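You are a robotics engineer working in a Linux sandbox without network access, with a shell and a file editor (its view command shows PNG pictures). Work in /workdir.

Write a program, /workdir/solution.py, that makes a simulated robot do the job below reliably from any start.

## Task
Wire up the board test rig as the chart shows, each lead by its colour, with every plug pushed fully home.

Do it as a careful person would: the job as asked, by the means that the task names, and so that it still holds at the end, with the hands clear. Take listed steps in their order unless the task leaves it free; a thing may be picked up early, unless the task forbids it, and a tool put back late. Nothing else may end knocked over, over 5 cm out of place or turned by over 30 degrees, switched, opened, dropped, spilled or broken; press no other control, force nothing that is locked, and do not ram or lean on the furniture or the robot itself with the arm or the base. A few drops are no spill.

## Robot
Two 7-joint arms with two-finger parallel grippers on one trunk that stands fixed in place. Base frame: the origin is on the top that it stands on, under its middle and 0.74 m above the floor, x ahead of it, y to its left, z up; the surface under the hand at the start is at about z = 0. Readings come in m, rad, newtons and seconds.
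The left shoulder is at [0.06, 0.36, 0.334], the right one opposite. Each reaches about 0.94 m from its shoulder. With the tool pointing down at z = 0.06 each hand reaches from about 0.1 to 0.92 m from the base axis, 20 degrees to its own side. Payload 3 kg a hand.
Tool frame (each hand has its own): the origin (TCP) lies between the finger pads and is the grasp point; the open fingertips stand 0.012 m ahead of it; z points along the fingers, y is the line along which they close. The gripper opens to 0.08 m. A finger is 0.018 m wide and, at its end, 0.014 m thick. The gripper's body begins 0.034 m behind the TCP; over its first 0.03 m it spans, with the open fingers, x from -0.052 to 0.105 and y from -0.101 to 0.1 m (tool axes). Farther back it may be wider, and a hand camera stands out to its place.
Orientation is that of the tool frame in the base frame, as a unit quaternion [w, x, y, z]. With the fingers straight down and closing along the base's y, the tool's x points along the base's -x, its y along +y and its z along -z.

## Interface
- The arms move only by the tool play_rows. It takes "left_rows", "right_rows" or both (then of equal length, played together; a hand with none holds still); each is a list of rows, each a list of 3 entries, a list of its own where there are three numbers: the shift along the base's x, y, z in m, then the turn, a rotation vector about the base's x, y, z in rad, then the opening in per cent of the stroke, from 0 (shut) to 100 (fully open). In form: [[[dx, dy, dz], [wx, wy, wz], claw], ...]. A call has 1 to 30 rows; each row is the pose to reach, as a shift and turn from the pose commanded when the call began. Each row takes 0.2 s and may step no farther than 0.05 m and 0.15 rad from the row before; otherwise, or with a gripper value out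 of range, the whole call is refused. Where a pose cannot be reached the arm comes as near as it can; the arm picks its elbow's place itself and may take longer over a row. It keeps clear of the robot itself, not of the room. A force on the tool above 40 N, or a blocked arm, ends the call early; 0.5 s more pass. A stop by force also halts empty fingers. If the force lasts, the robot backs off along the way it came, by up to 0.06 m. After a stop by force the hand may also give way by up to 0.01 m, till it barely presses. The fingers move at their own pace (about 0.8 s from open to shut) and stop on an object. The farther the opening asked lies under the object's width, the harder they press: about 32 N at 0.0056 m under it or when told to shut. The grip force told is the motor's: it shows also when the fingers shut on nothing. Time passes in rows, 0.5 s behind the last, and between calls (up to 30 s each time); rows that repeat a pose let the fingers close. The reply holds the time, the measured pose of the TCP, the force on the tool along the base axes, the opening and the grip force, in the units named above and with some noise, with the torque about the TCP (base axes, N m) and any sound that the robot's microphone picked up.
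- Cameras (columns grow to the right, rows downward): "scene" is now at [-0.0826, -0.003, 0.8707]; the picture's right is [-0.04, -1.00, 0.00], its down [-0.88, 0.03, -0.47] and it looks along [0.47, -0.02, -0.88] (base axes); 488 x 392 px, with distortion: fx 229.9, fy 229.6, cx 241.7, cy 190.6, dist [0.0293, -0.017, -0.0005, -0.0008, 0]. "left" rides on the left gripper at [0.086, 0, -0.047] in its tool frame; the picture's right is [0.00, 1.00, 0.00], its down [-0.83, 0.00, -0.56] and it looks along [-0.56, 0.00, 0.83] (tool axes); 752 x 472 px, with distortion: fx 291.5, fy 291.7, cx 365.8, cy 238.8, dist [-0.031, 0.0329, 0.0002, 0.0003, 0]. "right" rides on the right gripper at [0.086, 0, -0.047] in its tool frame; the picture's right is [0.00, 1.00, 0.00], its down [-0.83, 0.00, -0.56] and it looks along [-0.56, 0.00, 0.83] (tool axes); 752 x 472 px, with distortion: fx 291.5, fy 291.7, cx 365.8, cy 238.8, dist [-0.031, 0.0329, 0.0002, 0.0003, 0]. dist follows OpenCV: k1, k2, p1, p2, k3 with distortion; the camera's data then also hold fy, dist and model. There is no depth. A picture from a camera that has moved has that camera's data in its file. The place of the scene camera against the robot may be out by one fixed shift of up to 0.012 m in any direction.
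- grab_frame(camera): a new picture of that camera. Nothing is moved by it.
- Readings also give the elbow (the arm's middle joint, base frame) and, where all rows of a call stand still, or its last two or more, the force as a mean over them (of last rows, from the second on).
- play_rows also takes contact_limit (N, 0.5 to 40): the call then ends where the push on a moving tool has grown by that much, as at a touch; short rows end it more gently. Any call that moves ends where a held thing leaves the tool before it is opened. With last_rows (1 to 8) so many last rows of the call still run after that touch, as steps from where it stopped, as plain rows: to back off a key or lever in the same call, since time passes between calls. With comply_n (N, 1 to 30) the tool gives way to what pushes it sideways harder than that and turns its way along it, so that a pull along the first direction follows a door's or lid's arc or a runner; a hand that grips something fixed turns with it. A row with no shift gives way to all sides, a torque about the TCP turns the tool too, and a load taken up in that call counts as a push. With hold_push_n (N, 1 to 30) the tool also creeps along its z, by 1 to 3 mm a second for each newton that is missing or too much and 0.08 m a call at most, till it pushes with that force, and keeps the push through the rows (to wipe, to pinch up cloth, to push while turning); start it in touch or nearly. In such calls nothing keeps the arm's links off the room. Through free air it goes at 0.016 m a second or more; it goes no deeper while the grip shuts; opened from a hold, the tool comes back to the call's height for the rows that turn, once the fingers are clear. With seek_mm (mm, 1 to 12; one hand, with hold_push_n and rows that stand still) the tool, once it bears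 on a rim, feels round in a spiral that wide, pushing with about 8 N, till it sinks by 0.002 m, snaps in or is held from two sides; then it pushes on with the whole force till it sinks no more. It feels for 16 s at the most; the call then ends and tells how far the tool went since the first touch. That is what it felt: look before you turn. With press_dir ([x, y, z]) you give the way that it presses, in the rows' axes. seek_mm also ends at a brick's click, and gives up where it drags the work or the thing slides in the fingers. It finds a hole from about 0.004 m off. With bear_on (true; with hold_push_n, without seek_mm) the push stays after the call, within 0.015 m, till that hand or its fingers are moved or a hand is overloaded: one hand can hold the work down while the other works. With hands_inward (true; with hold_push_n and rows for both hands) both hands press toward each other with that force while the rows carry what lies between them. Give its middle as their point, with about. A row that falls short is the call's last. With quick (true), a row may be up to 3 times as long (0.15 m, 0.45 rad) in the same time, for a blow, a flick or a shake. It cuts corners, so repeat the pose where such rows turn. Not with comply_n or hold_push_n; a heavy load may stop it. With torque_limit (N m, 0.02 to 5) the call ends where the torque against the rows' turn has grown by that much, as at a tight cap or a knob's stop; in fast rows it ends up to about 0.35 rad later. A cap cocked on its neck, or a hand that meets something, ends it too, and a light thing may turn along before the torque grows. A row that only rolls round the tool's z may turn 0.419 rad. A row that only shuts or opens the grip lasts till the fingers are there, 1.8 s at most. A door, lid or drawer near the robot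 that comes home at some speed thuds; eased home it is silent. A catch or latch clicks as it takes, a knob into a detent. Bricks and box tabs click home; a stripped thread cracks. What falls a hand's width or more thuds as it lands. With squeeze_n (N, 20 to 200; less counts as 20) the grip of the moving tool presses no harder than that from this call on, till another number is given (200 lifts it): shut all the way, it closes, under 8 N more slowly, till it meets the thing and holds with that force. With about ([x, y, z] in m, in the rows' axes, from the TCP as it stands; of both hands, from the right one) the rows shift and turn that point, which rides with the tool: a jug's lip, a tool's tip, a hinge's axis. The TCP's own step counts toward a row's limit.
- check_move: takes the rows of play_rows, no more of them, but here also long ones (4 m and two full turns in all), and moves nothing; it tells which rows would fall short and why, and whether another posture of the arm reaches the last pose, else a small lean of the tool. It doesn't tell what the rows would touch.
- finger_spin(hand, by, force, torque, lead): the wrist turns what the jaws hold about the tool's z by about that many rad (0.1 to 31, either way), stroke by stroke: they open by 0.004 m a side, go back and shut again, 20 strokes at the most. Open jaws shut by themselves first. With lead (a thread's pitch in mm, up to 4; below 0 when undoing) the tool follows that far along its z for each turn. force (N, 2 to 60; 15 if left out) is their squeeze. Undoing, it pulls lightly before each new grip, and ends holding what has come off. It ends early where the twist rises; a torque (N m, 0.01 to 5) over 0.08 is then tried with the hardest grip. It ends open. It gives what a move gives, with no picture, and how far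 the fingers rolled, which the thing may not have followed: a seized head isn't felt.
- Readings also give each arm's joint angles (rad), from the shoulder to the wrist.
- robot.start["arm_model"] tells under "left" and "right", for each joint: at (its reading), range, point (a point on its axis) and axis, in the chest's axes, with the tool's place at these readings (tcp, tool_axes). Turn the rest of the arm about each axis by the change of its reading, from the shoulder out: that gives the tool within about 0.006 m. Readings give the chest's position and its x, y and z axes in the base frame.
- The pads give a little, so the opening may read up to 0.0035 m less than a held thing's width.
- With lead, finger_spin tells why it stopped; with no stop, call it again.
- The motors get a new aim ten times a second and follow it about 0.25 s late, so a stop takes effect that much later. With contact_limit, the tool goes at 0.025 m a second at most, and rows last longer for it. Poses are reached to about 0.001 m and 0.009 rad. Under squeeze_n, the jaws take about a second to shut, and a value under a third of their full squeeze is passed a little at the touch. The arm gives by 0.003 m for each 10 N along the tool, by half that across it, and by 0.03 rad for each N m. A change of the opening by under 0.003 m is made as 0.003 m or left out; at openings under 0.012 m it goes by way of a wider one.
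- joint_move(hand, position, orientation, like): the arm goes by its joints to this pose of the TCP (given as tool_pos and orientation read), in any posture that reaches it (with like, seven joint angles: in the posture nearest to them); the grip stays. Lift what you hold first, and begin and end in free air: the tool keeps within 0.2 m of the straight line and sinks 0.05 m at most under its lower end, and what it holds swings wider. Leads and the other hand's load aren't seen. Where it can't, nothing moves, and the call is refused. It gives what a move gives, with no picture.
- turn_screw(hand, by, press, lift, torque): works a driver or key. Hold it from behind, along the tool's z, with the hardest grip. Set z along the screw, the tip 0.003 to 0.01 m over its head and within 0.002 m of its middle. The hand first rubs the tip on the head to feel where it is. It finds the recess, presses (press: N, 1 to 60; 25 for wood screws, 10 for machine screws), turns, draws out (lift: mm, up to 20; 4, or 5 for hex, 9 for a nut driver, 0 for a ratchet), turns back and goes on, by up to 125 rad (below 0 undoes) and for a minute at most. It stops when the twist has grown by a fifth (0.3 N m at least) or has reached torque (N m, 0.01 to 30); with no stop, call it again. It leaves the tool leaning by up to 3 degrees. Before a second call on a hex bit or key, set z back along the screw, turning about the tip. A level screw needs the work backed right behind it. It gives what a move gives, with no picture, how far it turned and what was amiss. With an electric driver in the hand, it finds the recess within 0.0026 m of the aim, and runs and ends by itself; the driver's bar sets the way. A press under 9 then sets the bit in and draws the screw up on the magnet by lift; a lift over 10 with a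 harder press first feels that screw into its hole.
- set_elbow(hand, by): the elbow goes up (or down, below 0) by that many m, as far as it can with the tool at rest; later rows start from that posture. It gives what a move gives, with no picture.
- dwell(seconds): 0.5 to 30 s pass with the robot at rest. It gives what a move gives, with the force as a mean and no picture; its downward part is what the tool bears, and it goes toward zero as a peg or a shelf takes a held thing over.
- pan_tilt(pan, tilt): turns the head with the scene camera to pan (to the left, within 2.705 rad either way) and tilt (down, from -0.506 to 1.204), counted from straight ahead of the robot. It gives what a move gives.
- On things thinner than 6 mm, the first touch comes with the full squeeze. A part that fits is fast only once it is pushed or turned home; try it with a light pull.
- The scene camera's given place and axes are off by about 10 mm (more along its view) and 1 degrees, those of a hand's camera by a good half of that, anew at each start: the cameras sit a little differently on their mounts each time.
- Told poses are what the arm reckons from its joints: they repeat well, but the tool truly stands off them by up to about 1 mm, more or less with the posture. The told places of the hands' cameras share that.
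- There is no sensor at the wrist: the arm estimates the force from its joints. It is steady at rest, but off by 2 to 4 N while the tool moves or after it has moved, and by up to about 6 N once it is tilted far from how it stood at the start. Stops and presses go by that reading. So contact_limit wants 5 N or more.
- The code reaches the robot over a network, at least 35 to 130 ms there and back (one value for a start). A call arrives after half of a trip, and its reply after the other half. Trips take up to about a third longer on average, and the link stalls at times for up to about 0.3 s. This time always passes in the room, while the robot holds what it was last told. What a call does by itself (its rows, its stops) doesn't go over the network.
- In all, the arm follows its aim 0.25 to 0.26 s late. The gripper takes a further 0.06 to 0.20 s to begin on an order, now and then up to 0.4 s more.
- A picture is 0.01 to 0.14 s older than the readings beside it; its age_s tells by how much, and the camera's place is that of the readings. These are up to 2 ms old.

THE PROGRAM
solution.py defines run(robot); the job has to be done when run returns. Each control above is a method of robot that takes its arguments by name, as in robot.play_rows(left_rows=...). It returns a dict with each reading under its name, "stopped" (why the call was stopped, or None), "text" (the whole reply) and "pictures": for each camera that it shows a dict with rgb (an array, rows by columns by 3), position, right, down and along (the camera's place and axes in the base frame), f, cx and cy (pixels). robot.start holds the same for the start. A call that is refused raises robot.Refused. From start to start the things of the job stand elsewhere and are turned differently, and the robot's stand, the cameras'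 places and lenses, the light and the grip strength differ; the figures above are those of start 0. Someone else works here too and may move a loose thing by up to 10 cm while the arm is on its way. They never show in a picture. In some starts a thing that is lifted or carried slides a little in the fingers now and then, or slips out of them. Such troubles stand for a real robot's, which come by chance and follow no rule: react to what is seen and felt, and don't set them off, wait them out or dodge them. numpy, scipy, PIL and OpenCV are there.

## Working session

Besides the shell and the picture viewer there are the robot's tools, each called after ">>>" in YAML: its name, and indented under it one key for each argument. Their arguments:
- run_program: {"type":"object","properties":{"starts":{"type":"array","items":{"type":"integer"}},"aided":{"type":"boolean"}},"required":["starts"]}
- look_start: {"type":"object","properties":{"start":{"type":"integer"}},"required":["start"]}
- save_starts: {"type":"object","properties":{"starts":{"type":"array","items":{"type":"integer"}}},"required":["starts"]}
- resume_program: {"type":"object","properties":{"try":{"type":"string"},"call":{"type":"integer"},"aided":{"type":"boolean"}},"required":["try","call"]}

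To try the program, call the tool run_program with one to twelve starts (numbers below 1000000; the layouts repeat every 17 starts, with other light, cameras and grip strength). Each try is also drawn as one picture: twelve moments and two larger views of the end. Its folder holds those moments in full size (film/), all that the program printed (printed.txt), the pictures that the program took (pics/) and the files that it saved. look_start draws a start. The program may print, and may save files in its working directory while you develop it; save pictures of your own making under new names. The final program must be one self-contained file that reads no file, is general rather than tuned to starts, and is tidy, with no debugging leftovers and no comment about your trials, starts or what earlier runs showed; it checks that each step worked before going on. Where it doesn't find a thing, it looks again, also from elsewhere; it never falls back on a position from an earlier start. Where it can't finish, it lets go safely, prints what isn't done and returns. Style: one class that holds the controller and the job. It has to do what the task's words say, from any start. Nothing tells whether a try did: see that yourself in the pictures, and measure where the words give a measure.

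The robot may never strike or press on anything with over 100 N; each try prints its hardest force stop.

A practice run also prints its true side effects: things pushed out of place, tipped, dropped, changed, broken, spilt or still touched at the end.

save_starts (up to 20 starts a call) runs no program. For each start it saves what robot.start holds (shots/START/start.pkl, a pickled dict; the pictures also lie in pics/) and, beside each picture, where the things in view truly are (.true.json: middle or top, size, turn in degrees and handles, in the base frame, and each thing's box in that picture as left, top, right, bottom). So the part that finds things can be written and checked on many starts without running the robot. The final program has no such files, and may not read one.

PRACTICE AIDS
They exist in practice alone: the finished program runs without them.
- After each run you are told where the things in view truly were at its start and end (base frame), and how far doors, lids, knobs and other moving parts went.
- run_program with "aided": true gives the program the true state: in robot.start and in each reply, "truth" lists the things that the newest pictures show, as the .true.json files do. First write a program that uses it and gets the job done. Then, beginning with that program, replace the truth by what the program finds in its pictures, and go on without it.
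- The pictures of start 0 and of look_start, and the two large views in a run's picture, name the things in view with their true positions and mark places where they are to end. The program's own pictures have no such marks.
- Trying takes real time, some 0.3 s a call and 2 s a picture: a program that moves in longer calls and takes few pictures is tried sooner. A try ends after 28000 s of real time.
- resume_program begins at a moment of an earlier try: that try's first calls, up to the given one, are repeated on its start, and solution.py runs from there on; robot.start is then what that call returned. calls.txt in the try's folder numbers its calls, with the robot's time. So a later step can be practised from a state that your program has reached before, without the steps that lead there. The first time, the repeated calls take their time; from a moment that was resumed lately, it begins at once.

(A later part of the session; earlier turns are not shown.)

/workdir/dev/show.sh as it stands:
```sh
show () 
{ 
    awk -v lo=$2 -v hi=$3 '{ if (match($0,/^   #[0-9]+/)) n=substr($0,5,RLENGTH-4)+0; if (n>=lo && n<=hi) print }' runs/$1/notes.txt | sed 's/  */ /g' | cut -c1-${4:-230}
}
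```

```bash
cd /workdir; for r in runs/050_*; do echo == $r; grep -n -i "pop" $r/notes.txt | sed 's/  */ /g' | cut -c1-170; done
```

```text
== runs/050_start261
967: #627 play_ r t1301 [-73.2 -0.1 2. ] -> [ 391.3 -151.1 56.6] F [ 1.1 -1.9 1.9] g10.6 q pop 
1206: #783 play_ l t1566 [-4. -0. -0.] -> [436. -89.9 57.1] F [-0.4 -0.7 -0.5] g14.9 q pop 
1598: #1031 play_ r t2024 [-4. -0. -0.] -> [ 436.9 -257.5 49.9] F [ 1. -2.1 0.3] g14.9 q pop 
2370: #1503 play_ r t2931 [-4. -0. -0.] -> [436.2 -90.1 50.5] F [ 1.5 -2.1 0.2] g14.8 q pop 
== runs/050_start262
== runs/050_start264
918: #608 play_ l t1220 [-72.8 -0.1 2. ] -> [388.4 118.4 56.6] F [-0.4 -0.2 -0.7] g10.9 q pop 
1007: #666 play_ l t1334 [-70.2 -0.1 2. ] -> [390.4 119.6 54.7] F [-0.9 2.3 1. ] g11.8 q pop 
1188: #791 play_ l t1542 [-4. -0. -0.] -> [436. 10.5 54.9] F [1.6 0.7 0.5] g15.2 q pop 
1255: #847 play_ l t1641 [-4. -0. -0.] -> [ 437.8 -158.3 58. ] F [ 0.1 -0.8 0.1] g14.7 q pop 
== runs/050_start266
== runs/050_start268
== runs/050_start269
== runs/050_start270
== runs/050_start271
== runs/050_start272
== runs/050_start274
484: #344 play_ r t682 [-4. -0. -0.] -> [ 434.2 -103.8 53.5] F [ 3.3 0.9 -1. ] g10.6 q pop 
1009: #697 play_ r t1355 [-4. -0. -0.] -> [ 438.7 -198.1 49.6] F [-0.1 1. 1. ] g10.9 q pop 
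== runs/050_start276
257: #167 play_ l t380 [-44. 0. 2.] -> [366.3 358.7 51.9] F [-0.2 0.7 2.1] g10.9 q pop 
375: #248 play_ l t544 [-11.6 0.8 3.8] -> [387.7 233. 49.9] F [ 1.4 -1. -0.9] g10.9 q pop 
519: #355 play_ l t742 [-4. 0. -0.] -> [391.9 234.1 54.5] F [-0.6 -0.4 1.2] g10.6 q pop 
== runs/050_start277
```

```bash
cd /workdir; . dev/show.sh; show 050_start261 606 632 170; echo; show 050_start261 755 786 170; echo ....; show 050_start276 228 262 170
```

```text
 #606 play_ r t1262 [ 0. 0. -7.5] -> [ 377.4 -358.8 19. ] F [ 1.3 1.8 23.3] g11.0 q 
 #607 play_ r t1263 [0. 0. 0.] -> [ 377.4 -358.8 18.7] F [ 0.3 2.3 23.4] g10.6 q 
 #608 play_ r t1264 [0. 0. 6.3] -> [ 377.5 -358.9 18.8] F [-0.9 -1.3 1.6] g10.6 q 
 #609 play_ r t1267 [ 0. 0. 76.2] -> [ 377. -359.2 94.9] F [-0.1 -1.4 0. ] g10.6 q [ 2. 0.8 -1.3 2.9 2. 0.4 -0.9] 
> aim (<blue [ 383.3 -361.7 6.5] yaw -18 c1.95>, voltage meter V, [-14.5 -0.1 19.9] e[ 179.5 -22.5 -179.8])
 #610 play_ r t1271 [11.2 76.9 1.2] -> [ 388. -281.6 96.1] F [ 0.1 -2.3 0.2] g10.6 q [ 2.1 0.6 -1.3 2.9 1.8 0.3 -0.7] 
 #611 play_ r t1275 [11.4 76.1 1.1] -> [ 399.7 -206.1 97.2] F [ 0.2 -2.5 0. ] g10.6 q [ 2.1 0.6 -1.3 2.8 1.5 0.3 -0.5] 
 #612 play_ r t1277 [ 5.3 39. 0.6] -> [ 405.3 -167.2 97.9] F [-0.6 -2.8 1.1] g10.6 q [ 2.1 0.6 -1.3 2.7 1.4 0.4 -0.4] 
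 #613 play_ r t1278 [ 17.7 0.2 -17.1] -> [ 422.9 -166.7 80.3] F [-0.4 -0.8 1.7] g10.6 q 
 #614 PIC
= socket_offset [ 0. -0.2 -0.2]
= aim [ 470. -149.2 39.8] e[0. 0. 0.1]
> enter (_, [ 470. -149.2 39.8] e[0. 0. 0.1], [-14.5 -0.1 19.9] e[ 179.5 -22.5 -179.8])
 #615 play_ r t1279 [ 3.1 17.4 -3.7] -> [ 426.5 -149.6 77.1] F [-0.6 -2.7 0.5] g10.6 q 
 #616 play_ r t1281 [ 1.5 0.3 -24.5] -> [ 427.3 -149.3 52.4] F [ 0. -2.1 2.5] g10.6 q 
 #617 play_ r t1282 [2.7 0. 0.2] -> [ 429.8 -149.1 52.4] F [-2. -1.3 1.4] g10.6 q 
 #618 play_ r t1285 [13. 0. 0.] -> [ 441. -149.1 53.1] F [-7.9 -2.8 2.2] g10.6 q 
= enter [-2010. -1280. 1410.]
> level (_, [ 470. -149.2 39.8] e[0. 0. 0.1], [-14.5 -0.1 19.9] e[ 179.5 -22.5 -179.8], [-2010. -1280. 1410.])
> push_home (_, [ 470. -149.2 39.8] e[0. 0. 0.1], [-14.5 -0.1 19.9] e[ 179.5 -22.5 -179.8], [-2010. -1280. 1410.])
 #619 play_ r t1288 [ 9. -0.4 0.2] -> [ 446.3 -149.1 53. ] F [-23.3 -3.1 3. ] g10.6 q 
 #620 play_ r t1290 [ 3.9 -0.5 0.5] -> [ 450.5 -149.2 52.7] F [-21.1 -0.6 0.7] g10.6 q snap 
> seat ([1000. 0.9 0. ], [-2010. -1280. 1410.])
 #621 play_ r t1291 [ 3.3 0.2 -0.2] -> [ 451.4 -149.2 52.8] F [-28.3 -1.7 4.8] g10.6 q 
 #622 play_ r t1293 [ 1.1 -0.1 1. ] -> [ 452.8 -149.1 52.7] F [-28.7 -2.2 1.8] g10.6 q 
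 #623 play_ r t1294 [ 1. -0.3 0.1] -> [ 453.4 -149. 52.9] F [-28.7 -2.7 -0.6] g10.6 q 
 #624 play_ r t1295 [ 1. -0.4 -0.6] -> [ 454.9 -149.3 52.9] F [-29.2 -0.2 3. ] g10.6 q 
 #625 play_ r t1296 [0.9 0.3 0.5] -> [ 455.7 -149. 53. ] F [-29.5 -2.8 3. ] g10.6 q 
 #626 play_ r t1298 [ 0.8 -0.5 0.5] -> [ 456.2 -149.1 52.9] F [-28.9 -0.9 1.1] g10.6 q 
!! seat RuntimeError('the plug does not come to its end stop')
!! push_home RuntimeError('the plug does not come to its end stop')
!! carry_out RuntimeError('the plug does not come to its end stop')
PRINT Trouble: the plug does not come to its end stop
> let_go ()
 #627 play_ r t1301 [-73.2 -0.1 2. ] -> [ 391.3 -151.1 56.6] F [ 1.1 -1.9 1.9] g10.6 q pop 
 #628 play_ r t1303 [ 0. 0. 38.4] -> [ 391. -151.1 94.7] F [ 0.3 -1.3 1. ] g10.6 q [ 2.1 0.6 -1.1 2.7 1.7 0.2 -0.6] 
> lay_down (PLUG r <blue [ 383.3 -361.7 6.5] yaw -18 c1.95> >voltage meter V <at [-21. 0.] yaw 0.0 tilt 0.40 b0 l0 h0> land None cost 0.2)
= laying_pose (0.631, [ 383.2 -361.7 15.8] e[180. 22.9 180. ])
 #629 play_ r t1307 [ -2.6 -70.2 0.1] -> [ 388.5 -220.7 94.9] F [0.4 0.6 0.8] g10.6 q [ 2.1 0.6 -1.2 2.8 2. 0.3 -0.9] 
 #630 play_ r t1310 [ -2.7 -70.8 0. ] -> [ 385.4 -292. 95.3] F [ 0.8 -0.5 1.9] g10.6 q [ 2.1 0.7 -1.4 2.9 2.1 0.4 -1.1] 
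 #631 play_ r t1314 [ -2.2 -69.7 -0.3] -> [ 383.9 -361.6 94.9] F [-0.1 -1. 1.1] g10.6 q [ 1.9 0.8 -1.4 2.9 2.1 0.6 -1.4] 
 #632 play_ r t1315 [ -0.7 -0.1 -39.1] -> [ 383.2 -362.2 54.9] F [ 1.3 -1.7 1.6] g10.6 q 

 #755 play_ l t1520 [2.5 1. 0.5] -> [449.9 -90.7 48.8] F [-29.2 1.8 13. ] g14.9 q 
 #756 play_ l t1522 [2.2 0.6 0.4] -> [450. -90.7 48.7] F [-33.9 2.4 11.5] g14.9 q 
 #757 play_ l t1523 [-10.1 0.8 3.5] -> [450. -90.4 48.4] F [ -2.7 -10.2 -0.5] g14.9 q 
 #758 play_ l t1525 [ 2.3 -3. 3.5] -> [450.1 -90.5 48.9] F [-9.3 -2.9 -6.4] g14.9 q 
 #759 play_ l t1527 [ 2.2 -0.8 1.8] -> [450.5 -90.6 50.1] F [-14.6 0.5 -5.8] g14.9 q 
 #760 play_ l t1528 [1.9 0.2 2. ] -> [450.6 -90.5 50.2] F [-19.5 1.4 -7.9] g14.9 q 
 #761 play_ l t1530 [1.8 0.5 1.3] -> [450.6 -90.5 50.5] F [-24. 0.1 -9.5] g14.9 q 
 #762 play_ l t1531 [1.8 0.1 0.8] -> [450.4 -90.6 51.1] F [-28.9 0.8 -10.2] g14.9 q 
 #763 play_ l t1533 [2.1 0.3 0.6] -> [450.4 -90.6 51.4] F [-34.5 2.3 -9.2] g14.9 q 
 #764 play_ l t1534 [-10.2 0.7 -2.7] -> [450.6 -90.4 51.8] F [-8.4 -6. -8.6] g14.9 q 
 #765 play_ l t1537 [ 1.7 -1.8 -8.5] -> [450.5 -90.7 51. ] F [-18.6 4.2 8.3] g14.9 q 
 #766 play_ l t1539 [ 1.7 1.3 -3.4] -> [450.8 -90.6 49.4] F [-23.9 1.7 13.7] g14.9 q 
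 #767 play_ l t1540 [ 1.5 0.6 -1.8] -> [450.8 -90.8 48.1] F [-26.9 2.7 15.1] g14.9 q 
 #768 play_ l t1542 [ 1.5 0.9 -1.4] -> [450.9 -90.8 47.6] F [-31.4 1.1 18.7] g14.9 q 
 #769 play_ l t1543 [ 1.5 0.4 -0.3] -> [451.2 -90.8 47.3] F [-33.3 -0.2 20.2] g14.9 q 
 #770 play_ l t1545 [-9.9 -0. 6.2] -> [451.1 -90.5 47.5] F [ -1.4 -11.7 0.5] g14.9 q 
 #771 play_ l t1547 [ 1.5 -3.5 6.2] -> [451. -90.7 48.5] F [-4.7 -3.7 -4.2] g14.9 q 
 #772 play_ l t1549 [ 1.5 -1.1 4.8] -> [451.4 -90.7 51.8] F [-10.1 0.1 -9.4] g14.9 q 
 #773 play_ l t1551 [1.5 0.1 3.3] -> [451.4 -90.7 52.2] F [-10.6 -1.1 -21.6] g14.9 q 
 #774 play_ l t1552 [ 1.5 -0.3 -0.4] -> [451.4 -90.7 52.3] F [-16.9 1.2 -19.1] g14.9 q 
 #775 play_ l t1554 [1.5 0.4 0.4] -> [451.4 -90.7 52.3] F [-19.8 2. -18.5] g14.9 q 
 #776 play_ l t1555 [1.5 0.7 0.5] -> [451.4 -90.7 52.3] F [-23.9 0.4 -20.2] g14.9 q 
 #777 play_ l t1556 [1.5 0.2 0. ] -> [451.3 -90.7 52.3] F [-26.8 1.1 -19.6] g14.9 q 
 #778 play_ l t1558 [-7.9 0.4 -5.8] -> [451.3 -90.7 52. ] F [-10.3 -3.6 -11. ] g14.9 q 
!! push_home RuntimeError('the plug does not snap home')
> pull_out (<white [456. -90.7 40.1] yaw -0 c1.00 out 1.5>, jig USB)
 #779 play_ l t1560 [-4. -0. -0.] -> [451.2 -90.6 52. ] F [ 3.2 -7.1 -14. ] g14.9 q 
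 #780 play_ l t1561 [-4. -0. -0.] -> [450.9 -90.4 52.1] F [ 10.8 -8.9 -15.6] g14.9 q 
 #781 play_ l t1563 [-4. -0. -0.] -> [450. -90.3 52.5] F [ 19.9 -9.4 -17. ] g14.9 q 
 #782 play_ l t1564 [-4. -0. -0.] -> [446.3 -90.4 53.7] F [15.6 -6.7 -9.8] g14.9 q 
 #783 play_ l t1566 [-4. -0. -0.] -> [436. -89.9 57.1] F [-0.4 -0.7 -0.5] g14.9 q pop 
!! reseat RuntimeError('the plug does not snap home')
PRINT Trouble: the plug does not snap home
> let_go ()
 #784 play_ l t1569 [-51.5 -0.1 2. ] -> [383.7 -90.1 59.1] F [ 0.5 -1.2 -0.7] g14.9 q 
 #785 play_ l t1571 [ 0. 0. 35.9] -> [383.8 -89.9 95. ] F [-1. -1.2 -1.9] g14.9 q [ 2.1 0.8 -1.1 2.2 1. 0.6 0.4] 
> lay_down (_)
= laying_pose (2.783, [ 384.5 -104.6 17. ] e[180. 14.3 180. ])
 #786 play_ l t1572 [ 0.5 -9.8 0. ] -> [384.8 -99.9 95.5] F [ 0.1 0.4 -0.4] g14.9 q [ 2.1 0.9 -1.1 2.2 1. 0.6 0.4] 
....
 #228 PIC
= look_down <black [338.6 443.9 4.5] yaw 11 c1.62> <red [413.9 233.3 7.2] yaw -4 c1.20> <green [361.3 62.8 5.6] yaw 10 c1.92> <green [354.4 103.7 5.6] yaw 13 c1.90>
= plug_at_socket <red [405.9 232.6 40. ] yaw -0 c0.97 out -0.5>
 #229 joint l t513 -> [421.5 233.1 141.1] F [0.9 1.4 0.6] g20.7 q [ 2.1 0.9 -1.6 2.7 1.2 1. -0.5] 
 #230 joint l t515 -> [399.2 232.8 135.3] F [0.8 0.5 1.1] g20.7 q [ 2.3 0.8 -1.6 2.8 1.5 0.6 -0.6] 
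 #231 play_ l t516 [ -0.3 -0.2 -56.1] -> [398.7 232.6 79.1] F [-0.2 1.4 0.7] g20.7 q 
 #232 play_ l t519 [ 0.2 -0. -29.9] -> [398.7 232.8 48.8] F [-0.2 1.6 2. ] g20.7 q 
 #233 play_ l t521 [0. 0. 0.] -> [398.6 232.5 48.9] F [-0.5 0.8 1.9] g10.9 q 
> push_home (_, [419.4 232.9 40. ] e[ 0. 0. -0.], [-18.1 -0.1 14.3] e[ 179.3 -15.4 -179.6], [-450. 820. 1920.])
 #234 play_ l t522 [ 1.5 -0. 0. ] -> [398.6 232.5 49. ] F [-8.1 0.9 2.8] g10.9 q 
 #235 play_ l t524 [1.5 0. 0.3] -> [398.6 232.5 49. ] F [-11.2 1.7 3.5] g10.9 q 
 #236 play_ l t525 [1.5 0.3 0.5] -> [398.7 232.7 49.1] F [-18.5 -0.1 1.9] g10.9 q 
 #237 play_ l t527 [ 1.5 -0.3 0. ] -> [398.7 232.6 49.2] F [-21.9 2.2 1.9] g10.9 q 
 #238 play_ l t528 [ 1.5 0.4 -0. ] -> [398.8 232.7 49.2] F [-29.6 0.3 2.6] g10.9 q 
 #239 play_ l t530 [ 1.5 -0.2 0.2] -> [398.9 232.7 49. ] F [-33. 0.2 2.8] g10.9 q 
 #240 play_ l t531 [-9.8 -0.2 0.3] -> [398.7 232.7 48.7] F [ 0.2 0.2 -2.2] g10.9 q 
 #241 play_ l t533 [ 1.5 -0.2 -4.8] -> [398.6 232.7 48.4] F [-6. -0.6 9.5] g10.9 q 
 #242 play_ l t535 [ 1.5 -0.4 -1.3] -> [398.7 232.4 48.3] F [-13.8 1.5 13.9] g10.9 q 
 #243 play_ l t536 [1.5 0.2 0. ] -> [398.7 232.5 48.2] F [-17.6 -0.4 14.7] g10.9 q 
 #244 play_ l t538 [ 1.5 -0.4 0.2] -> [398.8 232.5 48.1] F [-23.7 1.1 15.6] g10.9 q 
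 #245 play_ l t539 [1.5 0.1 0.5] -> [398.8 232.5 48.1] F [-28.2 0.2 13.4] g10.9 q 
 #246 play_ l t540 [ 1.5 -0.2 -0.1] -> [398.9 232.6 48.1] F [-31.7 0.2 14.1] g10.9 q 
 #247 play_ l t542 [ 1.4 -0.2 0. ] -> [399.3 232.5 48.2] F [-39.1 3.5 14.6] g10.9 q STOP stopped in row 4 (left hand): the force on the tool passed its limit at 41 N (the
 #248 play_ l t544 [-11.6 0.8 3.8] -> [387.7 233. 49.9] F [ 1.4 -1. -0.9] g10.9 q pop 
 #249 play_ l t547 [11.4 -0.6 2.8] -> [393.3 233. 51.8] F [-21.9 2. -6.5] g10.9 q 
 #250 play_ l t548 [4.4 0.4 1.1] -> [393.5 233. 51.9] F [-36.4 0.4 -8. ] g10.9 q 
 #251 play_ l t550 [-10.8 -0.1 -3. ] -> [393.3 232.9 51.4] F [-0.9 0.6 -4.7] g10.9 q 
 #252 play_ l t553 [ 5.9 -0.1 -8. ] -> [395. 232.9 48. ] F [-13.5 -0.5 10.6] g10.9 q 
 #253 play_ l t555 [ 4.2 -0.4 -3.4] -> [395.1 232.9 47.5] F [-32.8 -1. 23.1] g10.9 q STOP stopped in row 7 (left hand): the force on the tool passed its limit at 42 N (th
 #254 play_ l t557 [-9.7 -0.5 6.3] -> [385.6 232. 52.6] F [ 0.8 1.1 -0.4] g10.9 q 
 #255 play_ l t560 [11.2 0.1 5.3] -> [387.4 232.3 57. ] F [-34. 0.5 -0.9] g10.9 q 
 #256 play_ l t562 [-10.1 -0.1 -0.9] -> [387.3 232.1 57.6] F [-0.2 0.1 -0. ] g10.9 q 
!! push_home RuntimeError('the plug does not snap home')
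> pull_out (<red [405.9 232.6 40. ] yaw -0 c0.97 out -0.5>, current meter A)
 #257 play_ l t563 [-4. 0. -0.] -> [382.8 232.2 57.7] F [ 1.4 0. -0.5] g10.9 q 
 #258 play_ l t565 [-4. 0. -0.] -> [378.7 232.6 57.5] F [ 0.7 0.5 -0.1] g10.9 q 
 #259 play_ l t566 [-4. 0. -0.] -> [374.6 232.4 57.1] F [ 0.8 0.3 -0.8] g10.9 q 
 #260 play_ l t568 [-4. 0. -0.] -> [370.7 232.5 58. ] F [0.9 1.7 0.4] g10.9 q 
!! reseat RuntimeError('the plug does not snap home')
PRINT Trouble: the plug does not snap home
> let_go ()
 #261 play_ l t569 [-13.3 0. 2. ] -> [357.3 232.9 59.2] F [-0.7 0.3 0.2] g10.9 q 
 #262 play_ l t572 [ 0. 0. 35.8] -> [357.1 232.4 94.6] F [ 0.7 0.8 -0.7] g10.9 q [ 2.3 0.6 -1.4 2.9 1.7 0.4 -0.6] 
> lay_down (_)
= laying_pose (0.420, [332.4 226. 17. ] e[180. 15.8 180. ])
```

```bash
cd /workdir; for r in runs/050_*; do echo == $r; awk '/^> seat/{print prev; f=1; next} f&&/^   #/{ if (n++<7) print; if ($0 ~ /\[ *-?0\. +-?0\. +-?0\. *\]/ || $0 ~ /\[0\. 0\. 0\.\]/) {f=0;n=0;print ""} } /^!! seat/{f=0;n=0; print "!!"} {prev=$0}' $r/notes.txt | sed 's/  */ /g; s/play_ //' | awk '{ if (NF<3) {printf "\n"; next}; match($0,/-> \[ ?[0-9.]+/); x=substr($0,RSTART+4,RLENGTH-4); match($0,/F \[ ?[-0-9.]+/); f=substr($0,RSTART+3,RLENGTH-3); printf "%s/%s%s ", x, f, ($0 ~ /snap/ ? "*" : "") }' ; done | head -170
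```

```text
== runs/050_start261
449.2/-17.9* 449.3/-25.6 449.3/-26.6 449.3/-1.9 
450.5/-10.4* 451./-26.3 450.9/-0.7 
451.1/-11.6* 451.1/-24.5 451./-1.7 
 442.4/-12.3*  442.8/-26.5  442.8/-1.8 
448.5/-20.* 449.6/-27.4 449.6/-30.5 449.5/-1.6 
 449.4/-15.*  449.6/-29.1  449.5/-1.8 
447.2/-13.3* 448./-19.8 448.1/-23.2 448.1/-25. 448.1/-2.1 
446.3/-18.1* 447.4/-22.2 447.5/-27.8 447.4/-1.1 
451.3/-14.9* 452.4/-21.9 452.6/-26.6 452.5/-1.1 
448.4/-16.2* 448.5/-28.5 448.5/-2.8 
 450.5/-21.1*  451.4/-28.3  452.8/-28.7  453.4/-28.7  454.9/-29.2  455.7/-29.5  456.2/-28.9 
 449.5/-17.*  449.5/-26.8  449.5/-0.7 
450.3/-19.8* 450.7/-28.2 450.7/-0.8 
452.5/-11.6* 452.6/-27.8 452.5/-1. 
== runs/050_start262
449.9/-13.8* 450./-22.4 450.1/-23.7 450.1/-1.8 
 450.2/-14.7*  450.2/-23.8  450.3/-27.2  450.2/-2. 
447.6/-13.* 447.7/-21.6 448./-25.6 448./-0.6 
448.5/-16.7* 449.4/-25.4 449.3/-0.4 
449.1/-31.4* 449./-2. 
 449.1/-8.9*  450.2/-22.9  450.3/-25.9  450.2/-1. 
449.2/-21.7* 449.4/-29.8 449.4/-29.9 450./-32.3 450./-2.8 
449.7/-14.9* 450.4/-22.7 450.4/-24.9 450.4/-2.2 
450.1/-9.4* 451.8/-22.9 451.9/-26.4 451.8/-0.7 
451./-11.8* 452.5/-20.6 452.7/-26.3 452.6/-1. 
 448.8/-9.9*  450.2/-21.6  450.6/-27.6  450.5/-2. 
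450.3/-8.7* 450.8/-22.9 450.9/-27.4 450.8/-0.9 
== runs/050_start264
450.7/-12.2* 450.8/-24.9 450.8/-3. 
 449./-14.6*  449.9/-23.9  449.9/-1.5 
449.4/-18.9* 449.6/-28. 449.5/-3.1 
448./-10.8* 449.7/-26.2 449.7/-3.4 
450.2/-15.9* 452.4/-21.3 454.8/-20.3 456.5/-20.2 458.2/-22.1 458.2/-27. 458.1/-0.6 
449.3/-16.2* 449.6/-24.9 449.6/0.1 
452.1/-14.4* 453.1/-23.7 453.2/-25.7 453.1/-1.7 
450.9/-15.* 452./-21.8 452./-23.4 452./-27.5 452./-3. 
/ 441.3/-17.6 441.4/-24.9 441.3/ 0.7 
443.5/-13.* 445.6/-22.3 447.3/-20.8 448.8/-20.6 451.1/-18.9 453.5/-18.2 455.9/-16.6 
447.1/-14.4* 448.4/-22.8 449.5/-24.5 450.2/-23.8 451.4/-24.1 452.8/-24.9 453.3/-24.5 
446./-17.5* 447.4/-24.1 448.2/-26.2 448.2/-0.6 
449./-9.3* 450.4/-17. 450.6/-24.5 450.5/-0.8 
/  447.5/-13.  447.6/-22.3  447.6/-23.9  447.6/-26.1  447.5/-0.3 
451.5/-15.* 451.7/-26.2 452.1/-28.8 452./-4.5 
448.8/-16.* 449.7/-23.8 449.9/-26.4 449.8/-1.6 
== runs/050_start266
447.9/-9.1* 448.3/-24.7 448.3/-1. 
 447.9/-10.3*  449.5/-23.3  449.5/-23.5  449.6/-26.7  449.6/-1.4 
450.1/-21.6* 452./-27.2 453.9/-27.9 455.2/-27.5 456.2/-27.6 456.2/-31.8 456.1/-0.7 
444.9/-15.1* 446.2/-22.7 446.6/-28.2 446.5/-1. 
449.3/-14.2* 449.4/-23.3 449.3/-1.4 
 448.7/-17.8*  449.6/-22.7  449.7/-26.5  449.6/-0.7 
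452.2/-18.4* 453./-25.6 453./-28.2 452.9/-1.2 
449.9/-8.3* 450.5/-22.5 450.5/-25.1 450.4/-1.4 
450.6/-8.7* 451.8/-23. 451.9/-26.4 451.8/-1.3 
450.2/-11.5* 450.9/-22.2 451.1/-25.5 451./-1.2 
 450.1/-17.7*  451.2/-23.9  452.1/-26.9  452.1/-0.1 
450.1/-7.7* 451.3/-18.3 451.4/-24.4 451.3/0.1 
== runs/050_start268
 447.2/-8.5*  447.8/-24.8  447.8/-0.3 
448./-11.6* 448.8/-24.2 448.9/-25.9 448.8/-2.3 
448./-11.4* 448.4/-24.1 448.4/-25. 448.4/-1.8 
 449.5/-17.2*  449.6/-24.2  449.7/-28.4  449.6/-0.7 
450./-10.6* 450.9/-20.3 451./-21.7 451.1/-26.2 451./0.1 
449.4/-17.5* 450.3/-27.1 450.2/-0.4 
450.9/-13.1* 451.5/-24.3 451.5/ 1.2 
451.4/-16.6* 451.5/-25.9 451.4/ 0.1 
447.7/-19.2* 448.5/-28.3 448.4/-1.8 
449.7/-16.6* 450.4/-24.9 450.5/-27.2 450.4/-0.2 
 448.6/-16.8*  449.9/-22.4  450.1/-29.6  450./-1.2 
448.3/-17.3* 448.5/-25. 449.9/-25.7 450.6/-25.9 450.5/0.4 
== runs/050_start269
 398.9/-16.1*  399./-22.4  399./-24.2  399./-25.8  398.9/-0.6 
 398.4/-13.*  398.5/-27.7  398.4/-2.3 
399.7/-19.* 399.7/-29.8 399.7/-0.5 
398.6/-17.1* 398.7/-26.4 398.7/-0.2 
 399.7/-15.8*  399.8/-24.1  399.8/-26.1  399.8/-1. 
 397.3/-24.6*  397.4/-31.9  397.3/-2.2 
400.5/-17.6* 402.1/-23.2 402.1/-29.6 402.1/-3.5 
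400.5/-13.5* 401.3/-21.5 401.4/-25.8 401.3/-2.6 
401.7/-15.2* 401.7/-20.6 401.7/-26.6 401.7/-1.6 
401.1/-13.* 401.3/-28.4 401.3/-1.7 
 398.8/-12.2*  399.8/-27.8  399.7/-4.5 
 392./-16.2*  392.1/-28.8  392.1/-2.1 
== runs/050_start270
 448.1/-17.7*  448.2/-28.4  448.1/-3. 
446.3/-15.8* 446.4/-25.1 446.4/-2.4 
449.5/-19.6* 449.8/-30. 449.7/-1.4 
 449.8/-17.*  450./-24.2  450.1/-27.2  450./-1.5 
450.3/-11.* 450.5/-24.9 450.4/ 0.1 
450.7/-16.4* 451.6/-26. 451.5/ 0.6 
451.9/-10.6* 452.2/-22.9 452.3/-25.2 452.2/-1.2 
450./-18.9* 450.8/-27.3 451.3/-27.4 451.2/-0.4 
450.8/-19.7* 452.2/-27.6 452.8/-27.6 453.9/-27.5 454.8/-28.3 454.8/-1.4 
450.9/-9.4* 451.8/-21.9 451.9/-26.6 451.8/-1.5 
 449.9/-18.9*  450.4/-25.8  450.8/-29.  450.7/-1.9 
449.9/-18.6* 450.5/-27.2 450.4/-2.2 
== runs/050_start271
450.4/-16.3* 451.2/-21.7 451.2/-27.2 451.1/-2.5 
446.9/-17.3* 448.2/-26.8 448.2/-4.3 
 450.1/-12.4*  450.5/-26.9  450.4/-3.5 
 448.9/-16.7*  450.2/-22.1  450.3/-26.6  450.3/-2.8 
 451.2/-16.9*  451.3/-24.7  451.3/-26.9  451.3/-2.3 
 447.1/-15.2*  448.7/-24.  448.9/-30.8  448.8/-2.2 
449.1/-18.3* 449.5/-24. 449.6/-28.5 449.5/-3. 
446.4/-13.5* 447.6/-22.4 447.9/-27.6 447.8/-2.9 
449.6/-15.2* 450.5/-26.1 450.5/-4.6 
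452.6/-17.5* 452.8/-26. 452.9/-27.3 452.9/-1.7 
 450.3/-20.9*  450.7/-31.6  450.6/-2.3 
 450.8/-17.2*  451.2/-26.2  451.6/-27.9  451.6/-4. 
== runs/050_start272
449.6/-14.* 450./-25.9 449.9/-0.3 
449.4/-9.2* 450./-23.6 449.9/ 0. 
449.2/-22.3* 449.4/-31.2 449.3/-0.5 
 448.8/-20.1*  448.9/-30.6  448.7/-1.8 
449.8/-14.* 449.9/-26.3 449.9/-0.7 
 447.3/-21.*  447.3/-32.3  447.2/-1.1 
451.6/-17.4* 452./-23.9 452.1/-28.7 452./-1.8 
450.1/-21.6* 450.1/-28.4 450.2/-29.6 450.2/-32.1 450.2/-1.5 
449.7/-13.* 449.8/-25.7 449.8/ 1.1 
449.6/-8.3* 451./-20.8 451.1/-26.3 451./-0.5 
 450.5/-18.8*  450.5/-28.6  450.5/-3.1 
452.1/-12.3* 452.6/-24.6 452.7/-27.3 452.7/-2.5 
== runs/050_start274
447.6/-19.4* 448.8/-26.3 448.8/-26.9 448.9/-29.8 448.8/-2.4 
447.9/-10.3* 449.1/-23. 449.2/-26.1 449.2/-0.2 
 449.8/-12.3*  450.9/-24.2  450.9/-4.3 
 450.2/-17.2*  451.2/-21.9  452.1/-26.7  452.1/-0.5 
 448.5/-21.7*  449.5/-29.3  450.5/-29.4  450.8/-29.4  451.7/-28.3  453.9/-27.9  454.9/-28.7 
 446.5/-14.9*  447.9/-21.1  448./-26.9  447.9/-1.7 
 442.9/-16.9*  443.7/-24.4  444.1/-26.7  444.1/-3. 
450.1/-11.6* 451.1/-24.6 451.1/-25.2 451./-2.4 
450.3/-12.5* 450.6/-22.4 450.6/-21.9 450.7/-24.2 450.6/ 0. 
453.4/-13.* 453.7/-24.7 453.6/ 0.6 
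449.2/-12.9* 450.5/-21.8 450.6/-23.9 450.6/-1. 
 451.2/-22.2*  452.8/-27.2  454.6/-27.3  456./-28.4  456.7/-29.3  457.8/-29.9  457.8/-32.1 
 449.3/-19.*  449.7/-27.5  450.2/-28.2  450.2/-1.8 
448.6/-13.1* 448.9/-24.9 448.8/-0.9 
== runs/050_start276
399.4/-14.1* 399.8/-26. 399.7/-0.6 
395.2/-23.2* 396.5/-29.7 397.5/-30.7 398.5/-30.3 399.3/-30.6 401./-30. 401.4/-32. 
399.5/-18.* 399.9/-26.5 401.3/-26.7 401.2/-1.4 
399.2/-14.6* 399.5/-27.2 399.5/-0.9 
398./-13.8* 398.2/-24.9 398.1/-0.6 
398.3/-13.6* 398.4/-25.1 398.4/0.8 
 399./-11.6*  399./-21.7  399.1/-25.1  399./-0.1 
397.7/-8.7* 399.1/-19.4 399.3/-26.2 399.2/-0.2 
 400.8/-14.4*  401.2/-23.8  401.1/1.1 
399.5/-8.3* 400.6/-18.3 400.7/-22. 400.7/-24.5 400.6/-0.8 
399.9/-12.2* 401.4/-18.6 401.4/-22.7 401.5/-25.1 401.4/-0.3 
399.8/-17.4* 400.1/-26.1 400./-2.1 
400.6/-16.5* 401.1/-23.1 402.2/-27.4 402.1/-1.4 
399.2/-7.* 400.6/-19.6 400.7/-22.4 400.7/-25.1 400.7/0.9 
397.8/-15.4* 398./-26. 398./-1. 
== runs/050_start277
449.1/-16.6* 449.3/-28.9 449.2/-0.5 
 448.8/-15.8*  449./-29.6  448.9/-0.7 
449.9/-13.9* 450.2/-27.6 450.2/-0.8 
 449.5/-13.6*  450.2/-23.1  450.2/-26.6  450.2/-1.9 
448.9/-21.5* 449./-27.7 449./-28.7 449.1/-31. 449./-1.2 
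449.2/-14.5* 449.6/-25.5 449.5/-0.4 
449./-15.2* 450.2/-25.7 450.2/-27.4 450.2/-4.1 
448.5/-21.8* 448.6/-30.7 448.6/-4.4 
450.7/-14.1* 452.3/-24.2 452.4/-26.1 452.4/-3.5 
449.2/-17.5* 450.4/-24. 450.9/-26.8 450.8/-2.8 
 451./-17.*  451.1/-28.3  451./-0.4 
445.9/-17.7* 446./-24.6 446.1/-26.8 446./-1.4 
```

```bash
cd /workdir; n=$(grep -n "F \[-31.4" runs/050_start262/notes.txt | head -1 | cut -d: -f1); sed -n "$((n-22)),$((n+8))p" runs/050_start262/notes.txt | sed 's/  */ /g' | cut -c1-200; grep "plug_at_socket" runs/050_start262/notes.txt | cut -c1-120; . dev/show.sh; echo; show 050_start270 465 500 200
```

```text
 #405 play_ l t842 [ 0. 0. 73.6] -> [322.9 24.3 95.1] F [ 1.3 0.3 -0.1] g10.9 q [ 1.4 0.2 -0.5 2.8 -0.3 -0. 0.7] 
> aim (<green [339.8 16.5 6.6] yaw -30 c1.97>, jig GND, [-17.3 0. 17.1] e[-179.9 -14.3 180. ])
 #406 play_ l t845 [ 41.3 -30.1 1.1] -> [363.8 -5.4 96.5] F [-1.4 1. -1.7] g10.9 q [ 1.4 0.3 -0.5 2.6 -0.2 0.1 0.9] 
 #407 play_ l t848 [ 41.8 -30.6 0.8] -> [405.8 -36.2 96.6] F [-0.3 0.6 0.4] g10.9 q [ 1.4 0.4 -0.5 2.4 -0.1 0.3 1.1] 
 #408 play_ l t849 [ 17.8 0.1 -16.3] -> [423.9 -36.4 80.4] F [0.2 0.6 0.5] g10.9 q 
 #409 PIC
= socket_offset None
 #410 play_ l t850 [ -0.5 -35.7 -0.1] -> [423.2 -72. 80.2] F [-0.4 1. 0. ] g10.9 q 
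 #411 PIC
= socket_offset [ 0. 0.2 -0.3]
= aim [470.5 -54. 39.7] e[ 0. 0. -0.2]
> enter (_, [470.5 -54. 39.7] e[ 0. 0. -0.2], [-17.3 0. 17.1] e[-179.9 -14.3 180. ])
 #412 play_ l t851 [ 3.3 18.1 -4.2] -> [426.5 -53.8 76.4] F [ 1. -0.4 -0.9] g10.9 q 
 #413 play_ l t853 [ 2. -0.1 -24.4] -> [427.9 -53.7 51.5] F [0.8 0.7 1.2] g10.9 q 
 #414 play_ l t854 [ 2.6 -0.2 0.5] -> [431.7 -54.1 52.3] F [-0.1 1.1 -0. ] g10.9 q 
 #415 play_ l t857 [13. -0.1 0. ] -> [442.1 -53.9 52.7] F [-6.7 4.3 0.3] g10.9 q 
= enter [ -80. 1120. -10.]
> level (_, [470.5 -54. 39.7] e[ 0. 0. -0.2], [-17.3 0. 17.1] e[-179.9 -14.3 180. ], [ -80. 1120. -10.])
> push_home (_, [470.5 -54. 39.7] e[ 0. 0. -0.2], [-17.3 0. 17.1] e[-179.9 -14.3 180. ], [ -80. 1120. -10.])
 #416 play_ l t860 [8.4 0.9 0.1] -> [444.7 -53.7 52.7] F [-21.8 4.7 2.6] g10.9 q 
 #417 play_ l t861 [4.3 1. 0.8] -> [446.5 -53.8 52.3] F [-26.2 4.5 1.4] g10.9 q 
 #418 play_ l t863 [3. 1. 0.4] -> [447.5 -53.8 52.2] F [-31.9 3.7 2.2] g10.9 q 
 #419 play_ l t864 [1.3 0.7 0.7] -> [449.1 -53.3 52.3] F [-31.4 0.2 -0.5] g10.9 q snap 
> seat ([1000. -4.2 0. ], [ -80. 1120. -10.])
 #420 play_ l t866 [0. 0. 0.] -> [449. -53.4 52.3] F [-2. 1. -0.5] g20.7 q 
 #421 play_ l t867 [-12. 0.1 30. ] -> [449.5 -50.3 83.8] F [ 0.3 0.6 -1.1] g20.7 q 
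 #422 play_ l t875 [ 0. 0. 166.2] -> [449.6 -50.8 250.4] F [ 0.6 -0.1 -0.2] g20.7 q [ 1.3 0.1 -0.5 2.2 -0.2 0.7 1. ] 
> locate (green)
 #423 joint l t876 -> [445.9 125.8 149.4] F [ 0.3 -0.3 1.6] g20.7 q [ 1.2 0.2 -0.7 2.3 0.4 1. 0.2] 
 #424 PIC
= look_down <green [389.9 120.6 7.3] yaw 43 c1.94> <yellow [400. 102.8 5.6] yaw 59 c1.92> <yellow [461.8 -31.1 7.6] yaw 114 c1.72>
= plug_at_socket <white [ 456.7 -257.4   39.8] yaw -0 c1.00 out -0.0>
= plug_at_socket <green [ 457.5 -185.3   39.9] yaw -0 c1.00 out -0.9>
= plug_at_socket <blue [ 456.9 -149.1   40.1] yaw -1 c1.00 out -0.2>
= plug_at_socket <white [456.7 -90.6  40. ] yaw -0 c1.00 out 0.0>
= plug_at_socket <green [454.8 -54.7  40. ] yaw 1 c1.00 out 2.0>
= plug_at_socket <blue [457.4 -18.3  40.1] yaw -0 c1.00 out -0.7>
= plug_at_socket <black [457.8  17.9  40. ] yaw 0 c0.94 out -1.1>
= plug_at_socket <yellow [457.8  53.9  40.7] yaw -0 c0.98 out -1.0>
= plug_at_socket <yellow [456.9 111.   40.5] yaw -0 c0.85 out -0.1>
= plug_at_socket <red [457.1 183.   40.8] yaw -1 c0.98 out -0.3>
= plug_at_socket <black [456.5 239.7  39.8] yaw 0 c1.00 out 1.2>
= plug_at_socket <red [456.4 311.4  40.7] yaw -0 c0.60 out 1.6>

 #465 play_ l t948 [0. 0. 0.] -> [452.2 53.6 50.2] F [-1.2 0.3 -1.1] g20.9 q 
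 #466 play_ l t949 [-12. -0. 30.] -> [448.5 54.7 81.2] F [ 1.2 1. -0.6] g20.9 q 
 #467 play_ l t956 [ 0. 0. 168.8] -> [447.9 54.8 249.8] F [ 0.7 0.2 -2.4] g20.9 q [ 2.5 0.6 -1.8 2.5 0.6 0.7 0.3] 
> locate (yellow)
 #468 joint l t958 -> [445.9 -24.9 149.9] F [ 1.7 -0.7 -0.2] g20.9 q [ 1.7 0.7 -1.1 2. 0.9 1.3 0.2] 
 #469 PIC
= look_down <yellow [393.5 -1.5 7.7] yaw -88 c1.93>
= locate <yellow [393.5 -1.5 7.7] yaw -88 c1.93>
> carry_out (PLUG l <yellow [393.5 -1.5 7.7] yaw -88 c1.93> >current meter COM <at [-21. 0.] yaw 0.8 tilt 0.53 b0 l0 h0> land None cost 0.3)
> approach (<yellow [393.5 -1.5 7.7] yaw -88 c1.93>, <at [-21. 0.] yaw 0.8 tilt 0.53 b0 l0 h0>)
 #470 joint l t961 -> [419.9 -9.6 142.3] F [ 2.1 -1.9 -0.4] g20.9 q [ 2.1 0.6 -1.2 2.3 1. 0.7 -0.3] 
 #471 joint l t962 -> [399.5 1.3 137.1] F [ 1.4 -1. 0.7] g20.9 q [ 2.3 0.7 -1.3 2.5 1.6 0.5 -0.9] 
 #472 joint l t964 -> [393.5 5.2 135.4] F [ 2.4 -1.3 1.5] g20.9 q [ 2.2 0.6 -1.2 2.5 1.9 0.3 -1.3] 
 #473 play_ l t965 [ -0.3 0.3 -73.3] -> [393.5 5.8 61.3] F [0.8 0.1 1.7] g45.1 q 
 #474 PIC
= fit [394.1 -15.5 7.7] e[ -2.6 0.1 -87.7] -> [392.4 -14.2 7.4] e[ -2.2 -0.8 -89.8] 29/63
 #475 play_ l t966 [ -1.2 1. -25.9] -> [391.6 7.1 35.9] F [ 0.7 -0.3 2.2] g45.1 q 
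= approach [392.3 6.8 16.1] e[-180. 30.1 136.1]
 #476 play_ l t969 [ 0.7 -0.3 -16.8] -> [392.7 7.2 18.6] F [ 0.9 -1.1 2.9] g44.9 q 
 #477 play_ l t971 [0. 0. 0.] -> [391.4 7.2 20.1] F [ 0.4 -0.4 3. ] g19.4 q STOP stopped in row 1 (left hand): the force on the tool passed its limit at 40 N (the readings are from after the stop); th
!! carry_out RuntimeError('stopped in row 1 (left hand): the force on the tool passed its limit at 40 N (the readings are from after the stop); the commanded pose is now the measured one')
PRINT Trouble: stopped in row 1 (left hand): the force on the tool passed its limit at 40 N (the readings are from after the stop); the commanded pose is now the measured one
> let_go ()
 #478 play_ l t972 [ 0. 0. -2.1] -> [391.8 7.3 19.6] F [0.2 0.2 3.5] g1.5 q STOP stopped in row 1 (left hand): the force on the tool changed by as much as was asked; the commanded pose now lies on the
 #479 play_ l t973 [0. 0. 0.] -> [392.3 7.2 18.6] F [ 0.8 -0.6 1.2] g15.4 q 
 #480 play_ l t977 [ 0. 0. 76.4] -> [392.6 7.4 95.4] F [ 1.2 -2.1 -2.1] g15.4 q [ 2.1 0.6 -1. 2.4 2.1 0.3 -1.6] 
 #481 play_ l t979 [0. 0. 0.] -> [392.6 6.8 95. ] F [ 1.2 -1.9 -1.6] g0.0 q 
 #482 play_ l t980 [0. 0. 0.] -> [392.6 6.9 95. ] F [ 1.2 -2.1 -1.3] g15.0 q 
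 #483 play_ l t987 [ 0. 0. 155.] -> [392.5 7. 250.1] F [ 1.1 -0.7 -0.5] g15.0 q [ 2.8 0.5 -1.8 2.6 1.3 0.4 -0.9] 
 #484 play_ l t994 [ 0. 0. 169.9] -> [393. 7.1 420.2] F [ 1. -0.1 -0.4] g15.0 q [ 2.7 1.1 -2.2 2.4 1.2 1.1 -0.7] 
> locate (yellow)
 #485 joint l t996 -> [432.6 0.7 217.3] F [1.2 0.9 1.2] g15.0 q [ 2.1 0.9 -1.5 2.2 1. 1.3 -0.1] 
 #486 joint l t997 -> [445.6 -1.8 150.3] F [ 1.4 -0.9 -0.3] g15.0 q [ 1.8 0.9 -1.3 2. 1. 1.4 0. ] 
 #487 PIC
= look_down <yellow [411.3 -11.2 7.1] yaw -76 c1.90>
= locate <yellow [411.3 -11.2 7.1] yaw -76 c1.90>
= laying_pose (0.052, [370.5 -11.3 15.8] e[180. 22.9 180. ])
= laying_pose (0.126, [260.5 -11.3 14. ] e[180. 0. 180.])
> carry_out (FETCH l <yellow [411.3 -11.2 7.1] yaw -76 c1.90> >-11 <at [-24. -0.] yaw 0.9 tilt 0.40 b0 l0 h0> land None cost -0.2)
> approach (<yellow [411.3 -11.2 7.1] yaw -76 c1.90>, <at [-24. -0.] yaw 0.9 tilt 0.40 b0 l0 h0>)
 #488 joint l t1001 -> [421.1 -1.7 140. ] F [ 2.1 -1.6 0.1] g15.0 q [ 2.1 0.7 -1.3 2.4 1.1 0.7 -0.2] 
 #489 joint l t1002 -> [409.2 -2. 134.8] F [ 0.3 -0.2 -0.2] g15.0 q [ 2.2 0.6 -1.2 2.5 1.4 0.3 -0.5] 
 #490 play_ l t1004 [ -0.4 0.4 -73. ] -> [408.5 -1.1 61.6] F [ 1.3 -0.4 0.6] g51.0 q 
 #491 PIC
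= fit [414.7 -24.8 7.2] e[ -1.2 -0.2 -75.7] -> [413.6 -25.3 7.3] e[ -0.1 -0.8 -76. ] 31/63
 #492 play_ l t1005 [ -0.7 -0.9 -26.5] -> [407.6 -2.5 35.3] F [0.7 0.2 0.4] g51.0 q 
= approach [407.8 -2. 15.8] e[180. 22.9 155.5]
 #493 play_ l t1008 [ 0.2 0.5 -19.5] -> [408.1 -1.6 16.2] F [1.2 0.3 1.6] g51.0 q 
 #494 play_ l t1010 [0. 0. 0.] -> [408.1 -1.5 16.2] F [1.3 0.5 1.6] g12.5 q 
 #495 play_ l t1011 [-27.6 -0. 2. ] -> [380.7 -1.5 17.5] F [2.6 0.6 0.2] g12.5 q 
 #496 play_ l t1014 [ 0. 0. 77.5] -> [380.4 -2.2 74.4] F [ 0.5 -0.3 -1.3] g0.0 q [ 2.1 0.7 -0.9 2.4 1.7 0.2 -0.7] STOP stopped in row 10 (left hand): the held thing left the tool; the commanded pose i
> lay_down (FETCH l <yellow [411.3 -11.2 7.1] yaw -76 c1.90> >-11 <at [-24. -0.] yaw 0.9 tilt 0.40 b0 l0 h0> land None cost -0.2)
= laying_pose (0.052, [370.5 -11.3 15.8] e[180. 22.9 180. ])
 #497 play_ l t1016 [-6.6 -6.1 13.7] -> [373.5 -7.7 88.3] F [ 1.7 0.3 -1.2] g0.0 q [ 2.2 0.7 -1. 2.5 1.3 0.2 -0. ] 
!! lay_down RuntimeError('the lead has left the fingers')
!! carry_out RuntimeError('the lead has left the fingers')
PRINT Trouble: the lead has left the fingers
> let_go ()
 #498 play_ l t1022 [ 0. 0. 161.7] -> [373.4 -8. 249.5] F [-0.1 0.4 -1.6] g0.0 q [ 2.7 0.8 -1.7 2.5 0.9 0.6 0.2] 
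> locate (yellow)
 #499 joint l t1025 -> [445.8 -11. 150. ] F [ 1.9 -0.9 1.2] g0.0 q [ 1.7 0.8 -1.2 2. 0.9 1.4 0.1] 
 #500 PIC
= look_down <yellow [402.4 6.3 8.5] yaw -74 c1.84>
= locate <yellow [402.4 6.3 8.5] yaw -74 c1.84>
> carry_out (PLUG l <yellow [402.4 6.3 8.5] yaw -74 c1.84> >current meter COM <at [-21. 0.] yaw 0.6 tilt 0.55 b0 l0 h0> land None cost -0.3)
> approach (<yellow [402.4 6.3 8.5] yaw -74 c1.84>, <at [-21. 0.] yaw 0.6 tilt 0.55 b0 l0 h0>)
```

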